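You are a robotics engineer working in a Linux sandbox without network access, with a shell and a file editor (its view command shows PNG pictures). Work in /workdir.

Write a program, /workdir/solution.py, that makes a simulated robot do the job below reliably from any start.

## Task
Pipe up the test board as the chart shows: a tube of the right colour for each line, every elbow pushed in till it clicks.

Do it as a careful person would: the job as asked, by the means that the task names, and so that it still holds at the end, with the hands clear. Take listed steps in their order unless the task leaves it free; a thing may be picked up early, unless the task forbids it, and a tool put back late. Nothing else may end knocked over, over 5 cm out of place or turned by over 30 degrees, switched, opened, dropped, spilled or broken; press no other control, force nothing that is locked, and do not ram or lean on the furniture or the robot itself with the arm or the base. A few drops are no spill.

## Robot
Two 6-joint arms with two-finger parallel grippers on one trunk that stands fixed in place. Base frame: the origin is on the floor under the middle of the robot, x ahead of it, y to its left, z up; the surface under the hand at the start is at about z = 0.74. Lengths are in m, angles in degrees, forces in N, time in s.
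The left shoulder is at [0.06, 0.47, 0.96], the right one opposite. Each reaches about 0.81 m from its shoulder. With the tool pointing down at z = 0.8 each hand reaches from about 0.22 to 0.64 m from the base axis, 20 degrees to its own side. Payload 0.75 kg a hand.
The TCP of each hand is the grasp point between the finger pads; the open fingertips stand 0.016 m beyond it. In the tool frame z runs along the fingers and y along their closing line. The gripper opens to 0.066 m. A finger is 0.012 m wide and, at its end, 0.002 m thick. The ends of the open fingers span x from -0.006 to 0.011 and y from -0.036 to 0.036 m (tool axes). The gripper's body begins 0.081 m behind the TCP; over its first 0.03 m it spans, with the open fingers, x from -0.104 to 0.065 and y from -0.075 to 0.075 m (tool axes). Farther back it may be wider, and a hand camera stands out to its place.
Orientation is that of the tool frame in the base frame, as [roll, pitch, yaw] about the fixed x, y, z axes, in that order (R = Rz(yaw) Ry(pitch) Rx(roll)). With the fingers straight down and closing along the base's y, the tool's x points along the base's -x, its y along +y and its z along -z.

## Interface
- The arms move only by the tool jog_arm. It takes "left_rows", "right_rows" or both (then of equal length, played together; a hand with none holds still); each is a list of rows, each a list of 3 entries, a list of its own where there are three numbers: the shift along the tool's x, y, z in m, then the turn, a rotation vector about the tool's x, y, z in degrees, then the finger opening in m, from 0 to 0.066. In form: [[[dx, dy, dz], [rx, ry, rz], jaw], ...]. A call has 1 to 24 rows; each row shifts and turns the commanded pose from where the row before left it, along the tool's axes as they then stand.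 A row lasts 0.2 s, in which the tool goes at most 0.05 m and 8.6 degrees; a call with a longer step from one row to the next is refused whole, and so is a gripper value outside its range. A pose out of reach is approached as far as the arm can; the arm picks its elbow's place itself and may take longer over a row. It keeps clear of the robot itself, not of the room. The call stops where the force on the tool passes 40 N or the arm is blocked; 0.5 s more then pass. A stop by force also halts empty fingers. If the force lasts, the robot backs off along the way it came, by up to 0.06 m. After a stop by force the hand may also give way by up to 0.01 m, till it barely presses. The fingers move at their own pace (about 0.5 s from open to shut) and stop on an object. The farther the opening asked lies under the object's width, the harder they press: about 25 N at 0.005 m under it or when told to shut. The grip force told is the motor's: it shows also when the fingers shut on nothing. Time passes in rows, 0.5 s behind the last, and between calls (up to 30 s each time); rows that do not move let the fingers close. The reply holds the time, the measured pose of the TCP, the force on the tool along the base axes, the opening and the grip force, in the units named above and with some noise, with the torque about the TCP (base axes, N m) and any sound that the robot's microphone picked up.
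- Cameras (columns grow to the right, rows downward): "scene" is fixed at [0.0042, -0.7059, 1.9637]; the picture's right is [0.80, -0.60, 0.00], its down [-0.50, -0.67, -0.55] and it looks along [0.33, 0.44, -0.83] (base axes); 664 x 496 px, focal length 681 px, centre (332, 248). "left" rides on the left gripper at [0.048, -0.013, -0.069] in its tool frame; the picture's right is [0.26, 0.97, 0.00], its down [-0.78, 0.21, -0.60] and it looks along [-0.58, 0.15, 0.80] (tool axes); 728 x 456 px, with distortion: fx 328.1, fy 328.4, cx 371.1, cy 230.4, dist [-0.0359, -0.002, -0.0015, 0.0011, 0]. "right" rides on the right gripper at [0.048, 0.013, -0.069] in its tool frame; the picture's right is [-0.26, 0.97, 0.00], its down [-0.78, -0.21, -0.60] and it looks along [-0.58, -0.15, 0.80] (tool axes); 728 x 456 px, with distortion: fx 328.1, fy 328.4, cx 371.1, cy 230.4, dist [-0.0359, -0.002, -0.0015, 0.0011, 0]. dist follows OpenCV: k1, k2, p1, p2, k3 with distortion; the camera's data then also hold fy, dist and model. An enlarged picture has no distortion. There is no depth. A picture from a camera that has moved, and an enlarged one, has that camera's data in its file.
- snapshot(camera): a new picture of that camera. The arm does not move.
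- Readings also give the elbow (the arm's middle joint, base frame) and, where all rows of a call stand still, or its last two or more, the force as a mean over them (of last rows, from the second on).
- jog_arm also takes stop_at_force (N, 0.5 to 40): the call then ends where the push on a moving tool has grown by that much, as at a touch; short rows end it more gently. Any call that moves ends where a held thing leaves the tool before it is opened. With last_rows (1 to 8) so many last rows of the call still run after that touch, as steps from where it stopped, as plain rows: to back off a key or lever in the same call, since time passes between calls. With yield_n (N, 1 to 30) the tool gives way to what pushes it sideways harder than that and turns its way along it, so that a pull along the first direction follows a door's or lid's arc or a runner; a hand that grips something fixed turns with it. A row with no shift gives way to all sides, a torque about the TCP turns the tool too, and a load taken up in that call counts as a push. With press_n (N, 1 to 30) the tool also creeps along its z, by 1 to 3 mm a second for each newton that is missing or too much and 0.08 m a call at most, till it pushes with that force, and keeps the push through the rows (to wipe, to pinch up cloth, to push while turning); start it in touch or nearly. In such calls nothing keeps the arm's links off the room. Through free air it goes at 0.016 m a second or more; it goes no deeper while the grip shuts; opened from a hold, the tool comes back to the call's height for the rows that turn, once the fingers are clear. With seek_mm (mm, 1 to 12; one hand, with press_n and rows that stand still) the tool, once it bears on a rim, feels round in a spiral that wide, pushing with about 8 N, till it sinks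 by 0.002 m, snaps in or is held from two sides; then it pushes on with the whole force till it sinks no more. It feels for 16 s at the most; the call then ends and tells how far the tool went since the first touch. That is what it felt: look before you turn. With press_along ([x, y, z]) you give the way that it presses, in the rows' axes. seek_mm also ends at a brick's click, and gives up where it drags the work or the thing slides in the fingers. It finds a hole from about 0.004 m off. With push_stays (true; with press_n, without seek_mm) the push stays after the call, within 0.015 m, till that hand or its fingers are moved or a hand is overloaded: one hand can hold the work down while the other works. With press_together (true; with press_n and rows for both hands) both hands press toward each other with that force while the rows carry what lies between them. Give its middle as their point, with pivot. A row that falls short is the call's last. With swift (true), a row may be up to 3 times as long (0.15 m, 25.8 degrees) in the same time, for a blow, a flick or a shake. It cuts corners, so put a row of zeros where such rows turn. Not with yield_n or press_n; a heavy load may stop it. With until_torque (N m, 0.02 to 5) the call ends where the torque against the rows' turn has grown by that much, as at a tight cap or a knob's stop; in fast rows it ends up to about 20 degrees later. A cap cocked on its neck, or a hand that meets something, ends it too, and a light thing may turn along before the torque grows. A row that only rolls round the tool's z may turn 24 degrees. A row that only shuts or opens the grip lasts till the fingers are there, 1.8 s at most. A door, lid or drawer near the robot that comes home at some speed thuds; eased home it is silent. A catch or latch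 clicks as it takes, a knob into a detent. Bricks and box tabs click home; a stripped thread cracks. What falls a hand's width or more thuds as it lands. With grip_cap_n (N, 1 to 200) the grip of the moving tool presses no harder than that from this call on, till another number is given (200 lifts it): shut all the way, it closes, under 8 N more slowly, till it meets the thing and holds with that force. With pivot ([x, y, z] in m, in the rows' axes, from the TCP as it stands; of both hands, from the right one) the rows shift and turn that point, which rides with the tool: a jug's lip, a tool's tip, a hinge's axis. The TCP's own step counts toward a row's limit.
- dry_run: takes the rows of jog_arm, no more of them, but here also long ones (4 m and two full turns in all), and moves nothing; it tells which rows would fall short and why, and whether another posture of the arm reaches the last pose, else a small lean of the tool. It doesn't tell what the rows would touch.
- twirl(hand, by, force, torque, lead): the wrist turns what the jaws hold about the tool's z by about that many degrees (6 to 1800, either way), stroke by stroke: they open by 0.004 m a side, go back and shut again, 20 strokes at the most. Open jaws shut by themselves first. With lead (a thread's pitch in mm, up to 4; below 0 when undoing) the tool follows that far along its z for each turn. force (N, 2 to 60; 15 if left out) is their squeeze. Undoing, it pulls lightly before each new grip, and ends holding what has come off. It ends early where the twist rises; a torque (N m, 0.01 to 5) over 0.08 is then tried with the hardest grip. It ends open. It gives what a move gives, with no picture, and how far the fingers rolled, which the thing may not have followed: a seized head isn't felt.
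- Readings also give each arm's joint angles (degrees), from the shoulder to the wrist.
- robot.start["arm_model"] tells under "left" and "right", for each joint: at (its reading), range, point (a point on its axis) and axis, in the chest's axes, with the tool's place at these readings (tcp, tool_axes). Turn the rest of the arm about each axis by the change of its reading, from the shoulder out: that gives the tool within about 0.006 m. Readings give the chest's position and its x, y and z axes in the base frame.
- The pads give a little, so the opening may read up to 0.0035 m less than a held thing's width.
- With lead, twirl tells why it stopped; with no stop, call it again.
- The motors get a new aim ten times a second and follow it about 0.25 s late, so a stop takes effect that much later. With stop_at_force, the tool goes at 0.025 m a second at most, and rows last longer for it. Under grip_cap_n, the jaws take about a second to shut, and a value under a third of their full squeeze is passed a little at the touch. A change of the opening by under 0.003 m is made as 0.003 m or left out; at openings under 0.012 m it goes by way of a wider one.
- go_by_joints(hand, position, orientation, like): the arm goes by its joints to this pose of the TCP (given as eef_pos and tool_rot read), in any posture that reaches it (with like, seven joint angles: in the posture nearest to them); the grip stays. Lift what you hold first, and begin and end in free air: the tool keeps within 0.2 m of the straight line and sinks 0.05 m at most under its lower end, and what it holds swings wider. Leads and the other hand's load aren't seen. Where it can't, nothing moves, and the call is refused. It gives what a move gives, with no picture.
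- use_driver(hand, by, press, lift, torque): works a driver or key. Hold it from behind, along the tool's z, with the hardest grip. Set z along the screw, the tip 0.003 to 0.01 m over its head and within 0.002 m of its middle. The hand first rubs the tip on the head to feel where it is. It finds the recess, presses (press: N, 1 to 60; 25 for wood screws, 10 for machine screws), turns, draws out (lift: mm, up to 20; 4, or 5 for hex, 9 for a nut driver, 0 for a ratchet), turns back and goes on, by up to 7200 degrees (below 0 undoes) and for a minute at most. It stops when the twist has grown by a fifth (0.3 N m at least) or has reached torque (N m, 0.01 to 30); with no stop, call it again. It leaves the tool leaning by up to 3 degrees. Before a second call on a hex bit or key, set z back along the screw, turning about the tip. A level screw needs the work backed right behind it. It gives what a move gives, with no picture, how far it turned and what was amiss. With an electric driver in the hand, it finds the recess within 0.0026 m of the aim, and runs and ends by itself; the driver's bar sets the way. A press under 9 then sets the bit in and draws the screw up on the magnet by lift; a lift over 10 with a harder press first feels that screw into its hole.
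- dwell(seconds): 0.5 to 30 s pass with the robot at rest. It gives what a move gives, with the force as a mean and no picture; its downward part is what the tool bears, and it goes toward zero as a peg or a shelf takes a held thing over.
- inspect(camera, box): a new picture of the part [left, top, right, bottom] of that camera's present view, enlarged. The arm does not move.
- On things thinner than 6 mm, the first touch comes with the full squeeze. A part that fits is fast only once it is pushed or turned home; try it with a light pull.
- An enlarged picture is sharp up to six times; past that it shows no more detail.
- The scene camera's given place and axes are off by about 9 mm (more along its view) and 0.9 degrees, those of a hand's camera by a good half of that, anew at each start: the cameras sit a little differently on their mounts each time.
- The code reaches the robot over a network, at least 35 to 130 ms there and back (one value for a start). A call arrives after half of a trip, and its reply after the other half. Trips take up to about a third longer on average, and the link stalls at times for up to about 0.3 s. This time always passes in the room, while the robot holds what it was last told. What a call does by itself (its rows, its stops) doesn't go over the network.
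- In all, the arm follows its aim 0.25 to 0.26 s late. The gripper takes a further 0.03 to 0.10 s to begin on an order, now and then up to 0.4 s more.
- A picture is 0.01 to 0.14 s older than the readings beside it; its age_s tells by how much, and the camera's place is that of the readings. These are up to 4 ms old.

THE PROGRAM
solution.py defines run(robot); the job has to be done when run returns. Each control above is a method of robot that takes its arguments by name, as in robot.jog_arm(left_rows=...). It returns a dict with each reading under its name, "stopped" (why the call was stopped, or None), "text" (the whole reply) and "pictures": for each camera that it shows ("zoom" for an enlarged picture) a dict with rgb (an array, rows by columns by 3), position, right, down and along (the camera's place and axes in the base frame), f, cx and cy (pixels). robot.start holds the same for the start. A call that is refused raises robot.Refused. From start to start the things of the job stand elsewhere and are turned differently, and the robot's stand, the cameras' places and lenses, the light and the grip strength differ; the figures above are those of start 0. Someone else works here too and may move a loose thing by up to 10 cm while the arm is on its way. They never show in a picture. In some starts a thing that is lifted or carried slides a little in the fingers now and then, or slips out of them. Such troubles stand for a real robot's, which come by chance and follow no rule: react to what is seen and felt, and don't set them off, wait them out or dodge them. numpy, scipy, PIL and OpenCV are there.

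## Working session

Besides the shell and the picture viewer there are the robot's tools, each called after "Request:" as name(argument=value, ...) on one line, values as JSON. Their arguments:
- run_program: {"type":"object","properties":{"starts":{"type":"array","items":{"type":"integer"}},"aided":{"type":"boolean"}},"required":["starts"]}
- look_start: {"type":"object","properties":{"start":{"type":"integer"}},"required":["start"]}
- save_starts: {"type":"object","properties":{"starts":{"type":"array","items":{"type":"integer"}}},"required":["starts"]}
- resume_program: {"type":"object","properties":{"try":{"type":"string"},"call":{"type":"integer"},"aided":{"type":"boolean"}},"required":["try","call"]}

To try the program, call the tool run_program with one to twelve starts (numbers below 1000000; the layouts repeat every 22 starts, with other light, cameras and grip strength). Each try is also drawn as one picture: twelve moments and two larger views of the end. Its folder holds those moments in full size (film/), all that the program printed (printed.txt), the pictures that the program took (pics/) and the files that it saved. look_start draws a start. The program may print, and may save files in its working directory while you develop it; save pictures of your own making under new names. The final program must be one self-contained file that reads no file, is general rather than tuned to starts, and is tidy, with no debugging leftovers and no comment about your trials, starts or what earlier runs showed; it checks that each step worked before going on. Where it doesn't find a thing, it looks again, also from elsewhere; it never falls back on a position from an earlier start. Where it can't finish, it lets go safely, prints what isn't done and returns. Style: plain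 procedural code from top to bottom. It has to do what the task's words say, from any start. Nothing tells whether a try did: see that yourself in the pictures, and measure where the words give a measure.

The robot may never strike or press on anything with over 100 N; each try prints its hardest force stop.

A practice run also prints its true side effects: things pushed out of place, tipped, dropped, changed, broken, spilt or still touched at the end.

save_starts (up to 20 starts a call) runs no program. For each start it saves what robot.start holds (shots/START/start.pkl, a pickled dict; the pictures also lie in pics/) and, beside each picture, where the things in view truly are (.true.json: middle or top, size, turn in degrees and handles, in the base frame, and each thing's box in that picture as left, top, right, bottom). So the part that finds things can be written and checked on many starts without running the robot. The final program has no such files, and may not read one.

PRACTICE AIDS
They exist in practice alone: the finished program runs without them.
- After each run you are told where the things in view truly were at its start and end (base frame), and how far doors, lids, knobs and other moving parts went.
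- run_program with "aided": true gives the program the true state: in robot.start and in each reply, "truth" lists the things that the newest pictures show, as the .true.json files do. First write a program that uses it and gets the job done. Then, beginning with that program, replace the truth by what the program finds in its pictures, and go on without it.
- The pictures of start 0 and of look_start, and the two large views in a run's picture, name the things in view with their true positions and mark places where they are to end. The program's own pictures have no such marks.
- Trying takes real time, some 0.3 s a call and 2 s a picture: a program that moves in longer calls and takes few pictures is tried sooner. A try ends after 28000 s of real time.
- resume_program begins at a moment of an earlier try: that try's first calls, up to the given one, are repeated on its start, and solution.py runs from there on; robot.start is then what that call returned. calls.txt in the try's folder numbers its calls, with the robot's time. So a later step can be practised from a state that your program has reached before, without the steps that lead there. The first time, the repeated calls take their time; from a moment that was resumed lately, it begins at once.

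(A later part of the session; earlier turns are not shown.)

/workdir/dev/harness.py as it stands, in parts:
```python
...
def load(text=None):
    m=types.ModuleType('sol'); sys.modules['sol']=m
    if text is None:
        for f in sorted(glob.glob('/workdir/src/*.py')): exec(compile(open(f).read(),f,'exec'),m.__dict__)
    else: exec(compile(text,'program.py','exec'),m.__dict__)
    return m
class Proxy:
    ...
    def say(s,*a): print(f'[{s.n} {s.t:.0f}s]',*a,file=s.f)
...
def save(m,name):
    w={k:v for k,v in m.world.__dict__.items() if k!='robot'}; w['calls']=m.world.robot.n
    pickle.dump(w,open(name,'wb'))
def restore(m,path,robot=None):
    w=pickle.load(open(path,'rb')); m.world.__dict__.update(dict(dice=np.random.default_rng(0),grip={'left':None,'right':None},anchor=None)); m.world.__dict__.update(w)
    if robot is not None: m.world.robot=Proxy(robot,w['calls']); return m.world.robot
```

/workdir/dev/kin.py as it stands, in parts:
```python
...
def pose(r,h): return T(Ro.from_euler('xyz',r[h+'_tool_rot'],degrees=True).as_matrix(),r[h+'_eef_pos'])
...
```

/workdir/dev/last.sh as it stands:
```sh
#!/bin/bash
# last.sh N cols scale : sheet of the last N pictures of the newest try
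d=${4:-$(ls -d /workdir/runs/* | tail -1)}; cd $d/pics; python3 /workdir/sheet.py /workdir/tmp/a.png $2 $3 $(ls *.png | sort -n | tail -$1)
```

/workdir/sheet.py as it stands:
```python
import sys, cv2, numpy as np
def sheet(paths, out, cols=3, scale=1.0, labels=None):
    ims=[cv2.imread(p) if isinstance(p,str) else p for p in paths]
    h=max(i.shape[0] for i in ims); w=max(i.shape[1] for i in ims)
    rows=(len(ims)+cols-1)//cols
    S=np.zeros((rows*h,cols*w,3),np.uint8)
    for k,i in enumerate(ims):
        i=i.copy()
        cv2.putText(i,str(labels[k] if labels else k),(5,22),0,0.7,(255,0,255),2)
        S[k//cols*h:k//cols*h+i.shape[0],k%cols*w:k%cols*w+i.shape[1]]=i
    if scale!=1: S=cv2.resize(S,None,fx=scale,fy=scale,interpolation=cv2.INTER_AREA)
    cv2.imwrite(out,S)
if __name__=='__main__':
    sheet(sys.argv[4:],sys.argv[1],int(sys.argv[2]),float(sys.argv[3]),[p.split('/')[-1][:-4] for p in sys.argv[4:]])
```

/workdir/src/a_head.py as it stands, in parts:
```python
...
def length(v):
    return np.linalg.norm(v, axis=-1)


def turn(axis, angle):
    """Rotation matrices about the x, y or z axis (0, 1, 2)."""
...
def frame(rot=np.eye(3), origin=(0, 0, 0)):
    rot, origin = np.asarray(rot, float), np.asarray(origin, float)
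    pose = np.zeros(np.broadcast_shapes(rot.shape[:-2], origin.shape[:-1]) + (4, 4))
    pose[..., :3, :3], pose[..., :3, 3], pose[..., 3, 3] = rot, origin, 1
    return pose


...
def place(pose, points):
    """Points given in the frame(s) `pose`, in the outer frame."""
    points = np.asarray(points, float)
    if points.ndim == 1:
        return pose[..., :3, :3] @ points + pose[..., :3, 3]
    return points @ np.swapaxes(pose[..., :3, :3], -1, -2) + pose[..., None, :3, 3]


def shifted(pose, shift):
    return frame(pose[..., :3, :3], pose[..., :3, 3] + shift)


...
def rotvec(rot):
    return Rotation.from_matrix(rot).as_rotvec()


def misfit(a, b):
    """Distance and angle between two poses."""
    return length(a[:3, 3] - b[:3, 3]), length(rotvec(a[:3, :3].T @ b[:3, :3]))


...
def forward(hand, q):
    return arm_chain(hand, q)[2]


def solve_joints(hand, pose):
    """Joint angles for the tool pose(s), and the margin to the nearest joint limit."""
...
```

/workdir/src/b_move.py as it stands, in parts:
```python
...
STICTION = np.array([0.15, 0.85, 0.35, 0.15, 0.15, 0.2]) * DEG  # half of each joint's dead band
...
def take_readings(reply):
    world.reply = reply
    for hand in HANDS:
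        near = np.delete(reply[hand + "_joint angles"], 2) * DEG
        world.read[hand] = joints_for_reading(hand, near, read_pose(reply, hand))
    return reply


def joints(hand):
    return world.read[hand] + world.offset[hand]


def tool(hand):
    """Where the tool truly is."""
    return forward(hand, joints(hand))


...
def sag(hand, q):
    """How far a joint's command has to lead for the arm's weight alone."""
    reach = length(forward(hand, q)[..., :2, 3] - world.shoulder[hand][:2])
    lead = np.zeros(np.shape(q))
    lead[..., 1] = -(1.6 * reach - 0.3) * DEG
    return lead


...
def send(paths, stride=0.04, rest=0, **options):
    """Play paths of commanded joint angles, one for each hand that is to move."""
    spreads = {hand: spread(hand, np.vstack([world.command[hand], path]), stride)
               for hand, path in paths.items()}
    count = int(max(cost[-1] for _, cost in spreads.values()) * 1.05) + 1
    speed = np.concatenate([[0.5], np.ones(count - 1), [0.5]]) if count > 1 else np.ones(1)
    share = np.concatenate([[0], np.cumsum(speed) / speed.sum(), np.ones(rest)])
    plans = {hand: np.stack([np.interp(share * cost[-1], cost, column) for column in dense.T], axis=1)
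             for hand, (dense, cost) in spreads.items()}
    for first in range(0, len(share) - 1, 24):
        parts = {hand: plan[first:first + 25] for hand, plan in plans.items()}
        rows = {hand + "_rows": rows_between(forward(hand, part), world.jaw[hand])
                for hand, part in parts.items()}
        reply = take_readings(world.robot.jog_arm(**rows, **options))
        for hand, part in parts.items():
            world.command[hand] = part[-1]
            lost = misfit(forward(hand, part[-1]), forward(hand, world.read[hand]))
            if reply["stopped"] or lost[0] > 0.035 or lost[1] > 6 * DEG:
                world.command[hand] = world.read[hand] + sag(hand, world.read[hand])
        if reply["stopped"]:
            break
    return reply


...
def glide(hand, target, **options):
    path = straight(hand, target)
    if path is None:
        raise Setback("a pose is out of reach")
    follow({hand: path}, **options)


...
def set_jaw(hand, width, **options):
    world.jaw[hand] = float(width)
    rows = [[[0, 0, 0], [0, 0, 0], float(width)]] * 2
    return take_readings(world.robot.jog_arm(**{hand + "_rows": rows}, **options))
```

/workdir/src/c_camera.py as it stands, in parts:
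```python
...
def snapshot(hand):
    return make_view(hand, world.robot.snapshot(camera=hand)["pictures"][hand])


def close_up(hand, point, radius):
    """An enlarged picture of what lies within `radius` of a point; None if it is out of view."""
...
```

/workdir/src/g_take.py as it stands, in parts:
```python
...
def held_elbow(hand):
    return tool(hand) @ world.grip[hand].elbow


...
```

View /workdir/tmp/a.png

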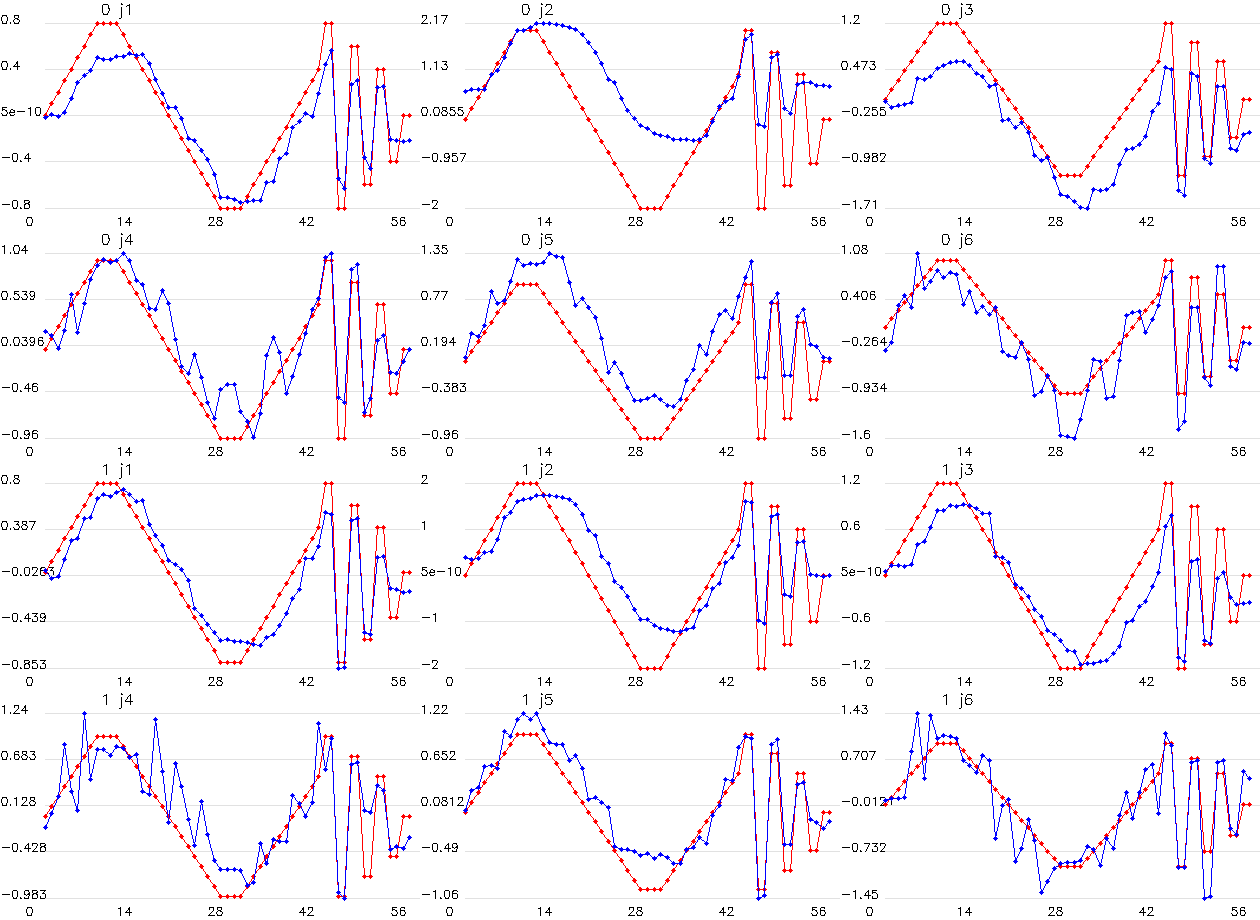

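```bash
cd /workdir; cat > tmp/t.py <<'EOF'
from harness import *
m=load(); globals().update({k:v for k,v in m.__dict__.items() if not k.startswith('__') and k!='grid'})
restore(m,'/workdir/runs/019_start3/end.pkl')
out=pickle.load(open('/workdir/runs/022_start3/id.pkl','rb'))
def jac(h,q):
    p=forward(h,q+np.vstack([np.zeros(6),1e-5*np.eye(6)])); return np.hstack([p[1:,:3,3]-p[0,:3,3],rotvec(p[1:,:3,:3]@p[0,:3,:3].T)]).T/1e-5
for post in(0,1):
    o=[x for x in out if x['tag'][0]==post]; C=np.array([x['cmd'] for x in o])/DEG; R=np.array([x['read'] for x in o])/DEG
    tau=np.array([jac('left',x['read']).T@x['W'] for x in o]); e=C-R
    up=np.r_[5:9,38:43]; dn=np.r_[20:28]
    print('e up',e[up].mean(0),'dn',e[dn].mean(0)); print('tau up',tau[up].mean(0),'dn',tau[dn].mean(0)); print('kp',(tau[up].mean(0)-tau[dn].mean(0))/(e[up].mean(0)-e[dn].mean(0))*57.3)
    print('sd e',e[up].std(0),e[dn].std(0)); print('sd tau',tau[up].std(0),tau[dn].std(0))
    for idx in(up,dn):
        D=np.array([jac('left',o[i]['read'])@(e[i]*DEG) for i in idx]); print('cart sd mm',D[:,:3].std(0)*1000,'deg',D[:,3:].std(0)/DEG)
    for i in list(range(6,14))+list(range(26,33)): print(o[i]['tag'],e[i].round(2),o[i]['W'],o[i]['Fm'],tau[i].round(2))
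EOF
dev/py tmp/t.py
```

```text
e up [ 0.2252  0.0803  0.6937  0.131  -0.2595  0.0463] dn [-0.1675 -1.7516  0.1773 -0.2313 -0.4354  0.2387]
tau up [-0.1231 -1.9096 -1.0285 -0.3348 -0.0246 -0.0343] dn [ 0.7231  0.1092 -1.2627 -0.0848 -0.8997  0.0365]
kp [-123.4584  -63.1473   25.9865  -39.5381  284.954    21.0816]
sd e [0.0678 0.0845 0.136  0.1529 0.1344 0.2424] [0.0444 0.0639 0.1042 0.1602 0.1227 0.2258]
sd tau [0.3259 0.3081 0.6137 0.1201 0.2945 0.048 ] [0.4237 0.6555 1.1351 0.151  0.474  0.0559]
cart sd mm [0.3858 0.3947 0.8397] deg [0.0872 0.0901 0.1286]
cart sd mm [0.3609 0.5393 0.5955] deg [0.1126 0.0965 0.0887]
(0, 'step', 6) [ 0.25  0.1   0.58  0.22 -0.04  0.17] [ 0.9   0.4   4.   -0.01 -0.02 -0.06] [-0.16, 0.69, 3.58] [-0.5  -2.37 -1.44 -0.5  -0.07 -0.04]
(0, 'step', 7) [ 0.31  0.03  0.69  0.09 -0.15  0.17] [ 0.    0.2   3.6   0.   -0.08 -0.13] [-0.21, 2.01, 3.01] [ 0.05 -2.13 -1.24 -0.44 -0.14 -0.11]
(0, 'step', 8) [ 0.29  0.01  0.72  0.05 -0.31  0.14] [-0.9   2.3   2.9  -0.2  -0.07 -0.18] [-0.52, 2.08, 3.05] [-0.28 -1.64 -0.49 -0.23  0.12 -0.02]
(0, 'dwell', 8) [ 0.31 -0.    0.66 -0.01 -0.23  0.23] [-0.9   1.9   3.4  -0.15 -0.04 -0.18] [-0.49, 1.92, 2.67] [-0.13 -1.91 -0.7  -0.27  0.07 -0.05]
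(0, 'dwell', 8) [ 0.32 -0.07  0.62  0.03 -0.25  0.17] [-1.1   1.7   2.7  -0.13 -0.07 -0.13] [-0.62, 2.08, 2.93] [-0.01 -1.51 -0.47 -0.19  0.09 -0.03]
(0, 'dwell', 8) [ 0.29 -0.15  0.6  -0.   -0.25  0.19] [-1.5   3.8   1.9  -0.17 -0.06 -0.15] [-1.02, 2.85, 2.15] [-0.6  -0.86  0.37 -0.08  0.48 -0.02]
(0, 'step', 7) [ 0.19 -0.41  0.46 -0.2  -0.39  0.52] [-2.6   5.   -0.2  -0.13 -0.1  -0.15] [-2.68, 5.4, 0.19] [-0.56  0.55  1.57  0.16  0.8  -0.04]
(0, 'step', 6) [ 0.06 -0.67  0.37 -0.24 -0.63  0.2 ] [-4.4   8.4  -0.4  -0.22 -0.07 -0.2 ] [-4.2, 8.18, -0.05] [-0.97  1.01  2.71  0.38  1.39 -0.03]
(0, 'step', -7) [-0.19 -1.76  0.18 -0.1  -0.34  0.07] [ 4.7  -9.5  -0.3   0.19  0.17  0.24] [3.07, -5.83, -0.7] [ 1.34 -0.29 -2.46 -0.17 -1.53  0.07]
(0, 'step', -8) [-0.09 -1.85  0.29 -0.53 -0.47  0.61] [-0.1   0.7  -2.2  -0.18 -0.13 -0.24] [0.43, -0.73, -1.7] [ 0.01  1.14  0.76  0.09 -0.09 -0.07]
(0, 'dwell', -8) [-0.09 -1.79  0.33 -0.58 -0.49  0.62] [ 3.5  -3.1  -1.6  -0.13 -0.08 -0.16] [2.03, -3.42, -1.51] [-0.23  0.52 -0.74 -0.23 -0.75 -0.04]
(0, 'dwell', -8) [-0.07 -1.69  0.4  -0.58 -0.53  0.64] [ 2.7  -4.5  -1.4  -0.14 -0.05 -0.12] [2.72, -4.33, -0.99] [ 0.66  0.36 -1.01 -0.09 -1.01 -0.  ]
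(0, 'dwell', -8) [-0.05 -1.62  0.5  -0.28 -0.48  0.38] [ 4.9  -9.6   0.5   0.01  0.08  0.11] [4.23, -7.34, -0.14] [ 1.44 -0.91 -2.95 -0.28 -1.8   0.09]
(0, 'step', -7) [ 0.05 -1.37  0.66 -0.06 -0.29  0.08] [  8.8  -15.2   -0.3    0.15   0.16   0.23] [8.44, -14.7, -0.19] [ 1.74 -0.68 -4.27 -0.47 -2.67  0.09]
(0, 'step', -6) [ 0.14 -1.03  0.53  0.24 -0.15 -0.25] [ 4.4  -7.3  -0.1  -0.02  0.04 -0.02] [6.6, -10.31, 0.29] [ 0.89 -0.46 -2.2  -0.29 -1.44  0.  ]
e up [ 0.1736  0.3479  0.5034  0.0102 -0.1023 -0.1049] dn [-0.1633 -1.003  -0.1917 -0.4627 -0.2864  0.311 ]
tau up [-0.2415 -1.3477 -0.7831 -0.2198  0.0898 -0.0223] dn [ 0.19    0.6657  0.2165  0.0373 -0.0562 -0.0205]
kp [-73.4057 -85.4052 -82.4023 -31.161   45.4213   0.2448]
sd e [0.0532 0.0808 0.1003 0.379  0.1337 0.4204] [0.0493 0.0704 0.0913 0.2155 0.1222 0.3267]
sd tau [0.3593 0.4544 0.9535 0.1168 0.24   0.0821] [0.1941 0.4011 0.6514 0.0888 0.1509 0.0632]
cart sd mm [0.4944 0.5579 0.7383] deg [0.2128 0.1664 0.0846]
cart sd mm [0.3711 0.4837 0.8446] deg [0.1448 0.106  0.1567]
(1, 'step', 6) [ 0.12  0.24  0.46 -0.52 -0.27  0.31] [-1.4   4.1   2.4  -0.2  -0.03 -0.23] [-1.42, 4.03, 2.37] [-0.66 -0.85  0.62 -0.04  0.47 -0.06]
(1, 'step', 7) [ 0.21  0.4   0.43  0.39 -0.1  -0.55] [ 1.6  -0.8   4.1   0.06 -0.01  0.16] [0.98, -1.45, 4.74] [-0.39 -1.88 -1.76 -0.32  0.15  0.09]
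(1, 'step', 8) [ 0.14  0.39  0.36  0.16 -0.18 -0.07] [-0.7   2.9   2.8  -0.2   0.04 -0.21] [0.59, -0.16, 3.47] [-0.5  -1.09  0.06 -0.1   0.28 -0.04]
(1, 'dwell', 8) [ 0.1   0.35  0.36  0.16 -0.26 -0.11] [-0.9   1.9   2.3  -0.2   0.02 -0.21] [-0.81, 2.71, 2.54] [-0.12 -0.95 -0.07 -0.09  0.08 -0.04]
(1, 'dwell', 8) [ 0.12  0.34  0.3   0.23 -0.18 -0.11] [-0.9   2.2   2.2  -0.14  0.   -0.21] [-0.63, 2.45, 2.27] [-0.22 -0.84  0.09 -0.11  0.18 -0.08]
(1, 'dwell', 8) [ 0.09  0.28  0.3   0.12 -0.26 -0.07] [-1.7   1.8   2.   -0.12 -0.02 -0.16] [-0.63, 2.17, 2.12] [ 0.1  -0.74  0.2  -0.03  0.11 -0.05]
(1, 'step', 7) [-0.04  0.03  0.13  0.03 -0.18  0.15] [ 0.4  -1.8   1.3   0.17  0.    0.26] [-0.7, 0.12, 0.66] [ 0.19 -0.59 -0.88 -0.04 -0.01  0.1 ]
(1, 'step', 6) [-0.09 -0.23 -0.01  0.02 -0.14  0.12] [-0.3   0.1   0.4   0.16 -0.01  0.25] [-1.68, 1.05, -0.21] [-0.19 -0.02  0.1   0.11  0.29  0.09]
(1, 'step', -7) [-0.16 -1.02 -0.28 -0.31 -0.35  0.15] [-0.2  -0.9  -2.    0.09 -0.08  0.01] [-0.02, -1.13, -2.13] [ 0.35  0.89  0.47  0.05 -0.11 -0.06]
(1, 'step', -8) [-0.19 -1.04 -0.36 -0.32 -0.42 -0.04] [-0.7  -0.1  -0.8   0.15 -0.02  0.18] [0.01, -1.33, -1.3] [0.07 0.49 0.49 0.14 0.17 0.03]
(1, 'dwell', -8) [-0.21 -1.05 -0.23 -0.32 -0.45 -0.06] [ 0.3  -1.5  -2.2   0.13 -0.08  0.05] [0.27, -1.28, -1.51] [ 0.36  0.96  0.3   0.02 -0.14 -0.06]
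(1, 'dwell', -8) [-0.18 -0.93 -0.22 -0.32 -0.39 -0.06] [ 1.2  -2.4  -0.8   0.08 -0.04  0.  ] [0.73, -1.75, -1.36] [ 0.43  0.24 -0.6  -0.14 -0.34 -0.06]
(1, 'dwell', -8) [-0.18 -0.86 -0.04 -0.31 -0.44 -0.09] [ 1.7  -3.1  -0.7   0.05 -0.05  0.02] [0.93, -2.37, -0.51] [ 0.48  0.11 -0.96 -0.18 -0.45 -0.03]
(1, 'step', -7) [-0.08 -0.57  0.09 -0.01 -0.28 -0.19] [ 1.5  -3.   -0.5   0.16 -0.06  0.07] [2.2, -3.37, -0.39] [ 0.46  0.12 -0.87 -0.2  -0.33 -0.06]
(1, 'step', -6) [ 0.04 -0.3   0.24  0.08 -0.08 -0.02] [ 0.4  -0.2   0.7  -0.09 -0.04 -0.14] [1.4, -1.2, 0.13] [ 0.08 -0.44 -0.46 -0.15 -0.16 -0.05]
```

```bash
cd /workdir; cat > solution.py <<'EOF'
import sys; sys.path.insert(0,'/workdir/dev')
from harness import *
def run(robot):
    m=load(); globals().update({k:v for k,v in m.__dict__.items() if k!='run' and not k.startswith('__')})
    P=restore(m,'/workdir/runs/019_start3/end.pkl',robot); take_readings(robot.start)
    T,port=world.T,world.port; h='left'; G=world.grip[h].elbow
    KP=np.array([80,80,80,30,30,10.])
    def tip(): return place(held_elbow(h),STEM_TIP)-port
    def show(tag=''):
        r=world.reply; e=held_elbow('left')
        P.say(tag,'tip',(tip()*1000).round(1),'axis',(e[:2,2]/DEG).round(1),'e',((world.command[h]-world.read[h])/DEG).round(2),'F',r.get('left_mean force',r['left_ft_force']),'M',r['left_moment'],r['left_opening'])
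    def at(v): return shifted(T,port+v-place(T@G,STEM_TIP))
    for z in (0.03,0.008,0.003):
        glide(h,at([0,0,z]),stride=0.006); show('down')
    for i in range(8):
        if length(tip()[:2])<0.0012: break
        glide(h,at([0,0,min(tip()[2]-0.0005,0.003)]),stride=0.006); show('fix')
    glide(h,at([*tip()[:2],-0.004]),stride=0.003); show('in')
    for i in range(4):
        if tip()[2]<-0.002: break
        glide(h,at([0,0,-0.003]),stride=0.003); show('drag')
    close_up('right',port+[0,0,0.015],0.03)
    save(m,'in.pkl')
    if tip()[2]>-0.002: return
    xy=tip()[:2]; lead=None
    for F in (2,4,6,8,10,12,14,16,18,20,23,26,29,32):
        q=solve_joints(h,at([*xy,tip()[2]-0.0005]))[0]
        if lead is None: lead=world.command[h]-world.read[h]; lead=np.clip(lead-sag(h,q),-STICTION,STICTION)
        p=place(forward(h,q+np.vstack([np.zeros(6),1e-5*np.eye(6)]))@G,STEM_TIP); Jz=(p[1:,2]-p[0,2])/1e-5
        r=send({h:(q-world.offset[h]+sag(h,q)+lead-Jz*F/KP)[None]},stride=0.004,rest=2); show(F)
        if r.get('heard') or r['stopped']: break
    vs=[close_up(h_,port+[0,0,0.015],0.03) for h_ in HANDS]
    save(m,'end.pkl')
EOF
```

```text
(no output)
```

Request:
resume_program(try="019_start3", call=179)

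```text
start 3: the program ran to its end; ended at 221 s after 10 calls; force stops 0; side effects: tb yellow4 a is still touched; tb yellow4 is still touched; picture: runs/023_start3/film.png
truly, at the start (base frame, m): blue air tube middle [0.366, 0.219, 0.754]; blue elbow middle [0.267, 0.232, 0.753], turned -97.0 degrees; blue elbow middle [0.495, 0.209, 0.746], turned 166.0 degrees; blue air tube middle [0.64, -0.257, 0.743]; blue elbow middle [0.588, -0.142, 0.746], turned -179.0 degrees; blue elbow middle [0.624, -0.33, 0.747], turned 141.0 degrees; blue air tube middle [0.632, 0.353, 0.747]; blue elbow middle [0.513, 0.352, 0.747], turned 127.0 degrees; blue elbow middle [0.675, 0.383, 0.748], turned 177.0 degrees; yellow air tube middle [0.391, 0.128, 0.744]; yellow elbow middle [0.284, 0.112, 0.746], turned -151.0 degrees; yellow elbow middle [0.491, 0.158, 0.746], turned -92.0 degrees; yellow air tube middle [0.402, -0.384, 0.755]; yellow elbow middle [0.353, -0.372, 0.746], turned 150.0 degrees; yellow elbow middle [0.525, -0.387, 0.746], turned -180.0 degrees; red air tube middle [0.462, 0.323, 0.751]
truly, at the end (base frame, m): blue air tube middle [0.366, 0.219, 0.754]; blue elbow middle [0.267, 0.232, 0.753], turned -97.0 degrees; blue elbow middle [0.495, 0.209, 0.746], turned 166.0 degrees; blue air tube middle [0.64, -0.257, 0.743]; blue elbow middle [0.588, -0.142, 0.746], turned -179.0 degrees; blue elbow middle [0.624, -0.33, 0.747], turned 141.0 degrees; blue air tube middle [0.632, 0.353, 0.747]; blue elbow middle [0.513, 0.352, 0.747], turned 127.0 degrees; blue elbow middle [0.675, 0.383, 0.748], turned 177.0 degrees; yellow air tube middle [0.391, 0.128, 0.744]; yellow elbow middle [0.284, 0.112, 0.746], turned -151.0 degrees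; yellow elbow middle [0.491, 0.158, 0.746], turned -92.0 degrees; yellow air tube middle [0.456, -0.014, 0.799]; yellow elbow middle [0.446, 0.017, 0.778], turned 81.0 degrees; yellow elbow middle [0.48, -0.069, 0.778], turned 21.0 degrees; red air tube middle [0.462, 0.323, 0.751]
```

```bash
cd /workdir; cat runs/023_start3/log.txt; dev/last.sh 3 3 0.55
```

```text
[180 209s] down tip [-0.7  0.5 28.7] axis [-0.2  1.1] e [ 0.02 -1.83  0.09 -0.31 -0.34  0.52] F [0.1, 0.1, -1.8] M [-0.19, -0.09, -0.23] 0.0115
[181 212s] down tip [ 2.5 -2.5 13. ] axis [0.6 0. ] e [-0.05  0.21  0.68  0.15 -0.38  0.02] F [2.5, -3.1, 4.2] M [0.17, 0.06, 0.24] 0.0115
[182 213s] down tip [ 0.4 -0.3  3.3] axis [0.  0.6] e [-0.09  0.08  1.   -0.15 -0.69  0.16] F [1.0, -2.4, 3.7] M [0.14, 0.05, 0.2] 0.0115
[183 214s] in tip [ 0.7  0.  -3.9] axis [0.1 0.6] e [-0.04  0.2   0.73  0.12 -0.39  0.08] F [2.1, -4.1, 5.2] M [0.22, 0.08, 0.27] 0.0115
[185 216s] 2 tip [ 0.5  0.4 -7.2] axis [-0.   0.6] e [-0.02  0.85  0.59  0.83  0.32 -0.26] F [-1.71, 3.56, 7.84] M [-0.43, -0.01, -0.17] 0.0115
[186 218s] 4 tip [ 0.6  0.4 -9.8] axis [-0.1  0.9] e [-0.05  1.62  1.43  0.72 -0.09  0.35] F [-2.95, 5.88, 15.18] M [-0.28, -0.2, -0.3] 0.0115
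[187 220s]    reply: {'heard': 'snap'}
[187 220s] 6 tip [  0.4   0.5 -13.7] axis [-0.1  0.8] e [ 0.   -0.66  0.    0.    0.    0.  ] F [-0.97, 2.84, 19.73] M [-0.24, -0.2, -0.23] 0.0115
```

View /workdir/tmp/a.png

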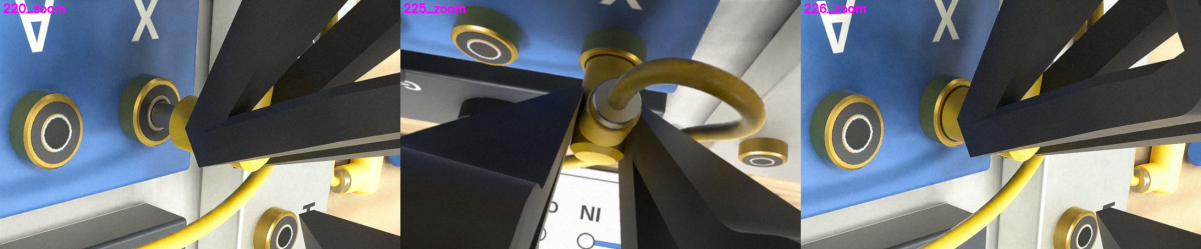

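```bash
cd /workdir; python3 - <<'EOF'
s=open('src/b_move.py').read()
s=s.replace("""            world.command[hand] = part[-1]
            lost = misfit(forward(hand, part[-1]), forward(hand, world.read[hand]))
            if reply["stopped"] or lost[0] > 0.035 or lost[1] > 6 * DEG:
                world.command[hand] = world.read[hand] + sag(hand, world.read[hand])
""","""            world.command[hand] = world.read[hand] if reply["stopped"] else part[-1]
""")
open('src/b_move.py','w').write(s)
EOF
cat > solution.py <<'EOF'
import sys; sys.path.insert(0,'/workdir/dev')
from harness import *
def run(robot):
    m=load(); globals().update({k:v for k,v in m.__dict__.items() if k!='run' and not k.startswith('__')})
    P=restore(m,'/workdir/runs/023_start3/in.pkl',robot); take_readings(robot.start)
    T,port=world.T,world.port; h='left'; G=world.grip[h].elbow
    KP=np.array([240,240,240,90,90,30.])
    def tip(): return place(held_elbow(h),STEM_TIP)-port
    def show(tag=''):
        r=world.reply; e=held_elbow('left')
        P.say(tag,'tip',(tip()*1000).round(1),'axis',(e[:2,2]/DEG).round(1),'az',round(np.arctan2(e[1,0],e[0,0])/DEG,1),'e',((world.command[h]-world.read[h])/DEG).round(2),'F',r.get('left_mean force',r['left_ft_force']),'M',r['left_moment'],r['left_opening'])
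    def at(v,a=0):
        R=frame(turn(2,a))@T; return shifted(R,port+v-place(R@G,STEM_TIP))
    xy=tip()[:2]; lead=np.clip(world.command[h]-world.read[h]-sag(h,joints(h)),-STICTION,STICTION)
    def push(F,lead):
        q=solve_joints(h,at([*xy,tip()[2]]))[0]
        p=place(forward(h,q+np.vstack([np.zeros(6),1e-5*np.eye(6)]))@G,STEM_TIP); Jz=(p[1:,2]-p[0,2])/1e-5
        r=send({h:(q-world.offset[h]+sag(h,q)+lead-Jz*F/KP)[None]},stride=0.006,rest=2); show(F); return r
    for F in (4,6,8,10,12,14,16,18,20,23,26,29,32):
        r=push(F,lead)
        if r.get('heard') or r['stopped']: break
    push(F,lead); push(0,0*lead); push(-3,-lead); push(-6,-lead); push(0,0*lead)
    close_up(h,port+[0,0,0.015],0.03)
    for a in (8,16,24):
        glide(h,at([*xy,tip()[2]],a*DEG),stride=0.01); show(a)
    close_up(h,port+[0,0,0.015],0.03); close_up('right',port+[0,0,0.015],0.04)
    set_jaw(h,0.026); show('open'); close_up(h,port+[0,0,0.015],0.03)
    world.grip[h]=None
    glide(h,shifted(tool(h),[0,0,0.05]),stride=0.02)
    close_up('right',port+[0,0,0.015],0.04); snapshot('right')
    save(m,'end.pkl')
EOF
```

```text
(no output)
```

Request:
resume_program(try="023_start3", call=184)

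```text
start 3: the program ran to its end; ended at 237 s after 21 calls; force stops 0; side effects: none; picture: runs/024_start3/film.png
truly, at the start (base frame, m): blue air tube middle [0.366, 0.219, 0.754]; blue elbow middle [0.267, 0.232, 0.753], turned -97.0 degrees; blue elbow middle [0.495, 0.209, 0.746], turned 166.0 degrees; blue air tube middle [0.64, -0.257, 0.743]; blue elbow middle [0.588, -0.142, 0.746], turned -179.0 degrees; blue elbow middle [0.624, -0.33, 0.747], turned 141.0 degrees; blue air tube middle [0.632, 0.353, 0.747]; blue elbow middle [0.513, 0.352, 0.747], turned 127.0 degrees; blue elbow middle [0.675, 0.383, 0.748], turned 177.0 degrees; yellow air tube middle [0.391, 0.128, 0.744]; yellow elbow middle [0.284, 0.112, 0.746], turned -151.0 degrees; yellow elbow middle [0.491, 0.158, 0.746], turned -92.0 degrees; yellow air tube middle [0.402, -0.384, 0.755]; yellow elbow middle [0.353, -0.372, 0.746], turned 150.0 degrees; yellow elbow middle [0.525, -0.387, 0.746], turned -180.0 degrees; red air tube middle [0.462, 0.323, 0.751]
truly, at the end (base frame, m): blue air tube middle [0.366, 0.219, 0.754]; blue elbow middle [0.267, 0.232, 0.753], turned -97.0 degrees; blue elbow middle [0.495, 0.209, 0.746], turned 166.0 degrees; blue air tube middle [0.64, -0.257, 0.743]; blue elbow middle [0.588, -0.142, 0.746], turned -179.0 degrees; blue elbow middle [0.624, -0.33, 0.747], turned 141.0 degrees; blue air tube middle [0.632, 0.353, 0.747]; blue elbow middle [0.513, 0.352, 0.747], turned 127.0 degrees; blue elbow middle [0.675, 0.383, 0.748], turned 177.0 degrees; yellow air tube middle [0.391, 0.128, 0.744]; yellow elbow middle [0.284, 0.112, 0.746], turned -151.0 degrees; yellow elbow middle [0.491, 0.158, 0.746], turned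 -92.0 degrees; yellow air tube middle [0.465, -0.009, 0.8]; yellow elbow middle [0.446, 0.014, 0.778], turned 105.0 degrees; yellow elbow middle [0.504, -0.054, 0.778], turned 38.0 degrees; red air tube middle [0.462, 0.323, 0.751]
```

```bash
cd /workdir; cat runs/024_start3/log.txt; dev/last.sh 6 3 0.55
```

```text
[185 216s] 4 tip [ 0.4  0.3 -4.9] axis [-0.2  0.6] az 170.2 e [0.03 0.75 0.58 0.11 0.11 0.42] F [-5.17, 9.89, 7.99] M [-0.26, -0.12, -0.28] 0.0115
[186 217s] 6 tip [ 0.5  0.4 -7.2] axis [-0.2  0.6] az 170.5 e [-0.    0.79  0.9   0.33 -0.01  0.04] F [-2.39, 5.18, 8.06] M [-0.34, -0.01, -0.12] 0.0115
[187 219s] 8 tip [ 0.7  0.3 -8.4] axis [0.  0.7] az 170.4 e [-0.08  1.14  1.07  0.7  -0.15 -0.05] F [-2.48, 4.01, 11.63] M [-0.14, -0.1, -0.14] 0.0115
[188 220s] 10 tip [ 0.7  0.2 -9.7] axis [0.  0.8] az 170.3 e [-0.07  1.42  1.23  0.79 -0.11  0.12] F [-3.39, 4.83, 15.22] M [0.1, -0.07, 0.11] 0.0115
[189 221s]    reply: {'heard': 'snap'}
[189 221s] 12 tip [  0.6   0.4 -13.8] axis [-0.1  0.9] az 170.3 e [-0.03  1.37  1.51  0.81  0.01  0.19] F [-0.52, 1.14, 14.38] M [-0.34, -0.26, -0.27] 0.0115
[190 222s] 12 tip [  0.7   0.4 -13.8] axis [-0.1  0.9] az 170.3 e [-0.03  1.82  1.52  0.35 -0.3   0.78] F [-5.72, 9.18, 19.38] M [-0.31, 0.06, -0.14] 0.0115
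[191 225s] 0 tip [  0.4   0.3 -13.7] axis [0.1 1. ] az 170.4 e [-0.11 -0.77  0.26 -0.06 -0.46  0.27] F [-3.6, 5.39, -0.02] M [-0.18, -0.05, -0.2] 0.0115
[192 227s] -3 tip [  0.3   0.3 -13.6] axis [-0.1  0.9] az 170.6 e [-0.02 -2.04 -0.26 -0.72 -0.36  0.33] F [-2.24, 3.45, -4.61] M [-0.12, -0.08, -0.21] 0.0115
[193 228s] -6 tip [  0.6   0.1 -13.2] axis [-0.1  0.8] az 170.6 e [-0.01 -2.46 -0.42 -0.9  -0.41  0.39] F [1.17, -4.34, -6.37] M [0.33, 0.27, 0.29] 0.0115
[194 231s] 0 tip [  0.6   0.1 -13.1] axis [-0.1  0.8] az 170.7 e [-0.05 -0.82  0.44 -0.43 -0.54  0.35] F [-2.8, 3.99, 0.16] M [-0.11, -0.06, -0.18] 0.0115
[196 232s] 8 tip [  0.6   0.3 -13.1] axis [-0.2  1. ] az 178.5 e [ 0.07 -0.01  0.11 -0.22 -0.41  0.67] F [-9.1, 15.9, 5.7] M [-0.1, -0.03, -0.2] 0.0115
[197 233s] 16 tip [  0.4   0.2 -13. ] axis [-0.2  0.9] az -173.8 e [ 0.09  0.14 -0.2   0.04 -0.03  0.7 ] F [-8.0, 13.3, 3.8] M [-0.04, 0.0, -0.23] 0.0115
[198 234s] 24 tip [  0.6   0.3 -13.3] axis [-0.1  0.7] az -165.6 e [ 0.05  0.05 -0.32  0.33  0.04  0.66] F [-11.1, 18.8, 5.7] M [-0.1, -0.02, -0.22] 0.0115
[201 236s] open tip [  1.6  -1.3 -12.3] axis [0.1 0.3] az -165.1 e [ 0.04 -0.24  0.42  0.28 -0.3   0.22] F [-9.42, 18.65, 3.92] M [-0.22, 0.0, -0.2] 0.0265
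```

View /workdir/tmp/a.png

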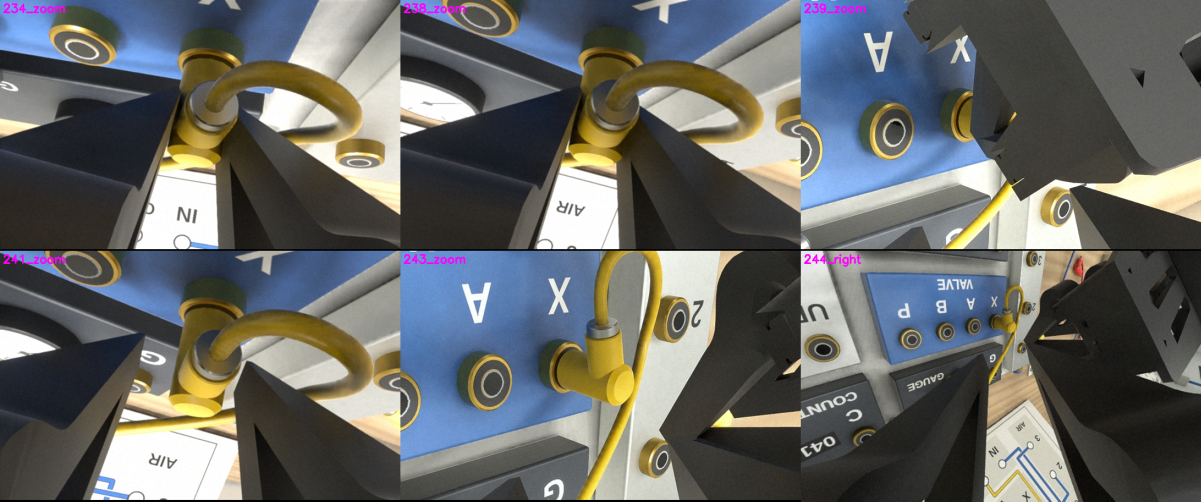

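```bash
cd /workdir; cat runs/006_start3/solution.py; cat > tmp/t.py <<'EOF'
from harness import *
import cv2
m=load(); globals().update({k:v for k,v in m.__dict__.items() if not k.startswith('__') and k!='grid'})
vs,truth=pickle.load(open('/workdir/runs/006_start12/views.pkl','rb'))
print(len(vs)); ims=[cv2.resize(v.rgb[...,::-1],None,fx=0.45,fy=0.45,interpolation=cv2.INTER_AREA) for v in vs]
for v in vs: print(v.hand,v.pose[:3,3],v.pose[:3,2])
while len(ims)%4: ims.append(ims[0]*0)
cv2.imwrite('/workdir/tmp/a.png',np.vstack([np.hstack(ims[i:i+4]) for i in range(0,len(ims),4)]))
print(truth if not isinstance(truth,list) else truth[:3])
EOF
dev/py tmp/t.py | cut -c1-600
```

```text
import sys; sys.path.insert(0,'/workdir/dev')
from harness import *
def run(robot):
    m=load(); P=Proxy(robot); globals().update({k:v for k,v in m.__dict__.items() if k!='run' and not k.startswith('__')})
    f0=m.fit_calibration
    def fit(s):
        e=f0(s); P.say('fit',s[-1].hand,len(s),len(s[-1].ports),round(e,2),world.board[:3,3]); return e
    m.fit_calibration=fit
    t=time.process_time()
    begin(P); calibrate(); P.say('cpu',time.process_time()-t)
    for h in HANDS: P.say(h,world.offset[h]/DEG,world.calibration[(10 if h=='left' else 22):][:6]*[57.3,57.3,57.3,1000,1000,1000])
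    save(m,'calib.pkl')
    views=[]
    for h in ('right','left'):
        park(OTHER[h])
        for u,v,tilt,roll in [(0.22,-0.07,30,180),(0.36,-0.07,30,180),(0.36,0.12,35,180),(0.22,0.12,40,180),(0.28,0.1,10,0),(0.28,-0.05,0,0)]:
            p=place(world.board,[SIDE[h]*u,v,-0.03]); best=None
            for r in (roll-20,roll+20,roll-40,roll+40):
                M=aim_camera(h,p,0.27,tilt*DEG,outward(h,p),r*DEG); q,mg=solve_joints(h,M)
                if mg>0.05 and (best is None or abs(q[5]-joints(h)[5])<best[0]): best=(abs(q[5]-joints(h)[5]),M)
            if best is None: continue
            travel(h,best[1]); e=[misfit(tool(h),best[1])[0]]
            for i in range(3): glide(h,best[1]); e.append(misfit(tool(h),best[1])[0])
            P.say('settle',np.array(e)*1000)
            views.append(snapshot(h))
    pickle.dump((views,robot.start['truth']),open('views.pkl','wb'))
    park('left'); save(m,'end.pkl')
10
right [ 0.4073 -0.3057  0.9931] [-0.2033  0.4615 -0.8635]
right [ 0.3781 -0.4362  0.9903] [-0.0612  0.501  -0.8633]
right [ 0.5366 -0.4357  0.9817] [ 0.0616  0.5107 -0.8576]
right [ 0.4968 -0.3397  0.9777] [ 0.5239  0.4883 -0.6979]
right [ 0.3962 -0.3331  0.9962] [ 0.3526  0.4762 -0.8056]
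left [0.3612 0.2357 1.0043] [ 0.0773  0.2495 -0.9653]
left [0.3656 0.3534 1.0032] [-0.004   0.2677 -0.9635]
left [0.534  0.3518 0.998 ] [ 0.0585  0.2541 -0.9654]
left [0.4815 0.256  0.9841] [ 0.6042  0.3133 -0.7326]
left [0.3683 0.2529 0.9963] [ 0.5163  0.3073 -0.7994]
[{'name': 'blue air tube', 'centre': [0.598, 0.345, 0.754], 'corners': [[0.498, 0.362, 0.746], [0.655, 0.271, 0.746], [0.648, 0.327, 0.754], [0.498, 0.362, 0.746]], 'top_z': 0.768}, {'name': 'blue elbow', 'centre': [0.486, 0.374, 0.746], 'size': [0.013, 0.026, 0.037], 'yaw': -135.0, 'tilt': 74, 'foot_top_z': [0.732, 0.76]}, {'name': 'blue elbow', 'centre': [0.668, 0.261, 0.746], 'size': [0.013, 0.026, 0.037], 'yaw': 98.0, 'tilt': 90, 'foot_top_z': [0.739, 0.753]}]
```

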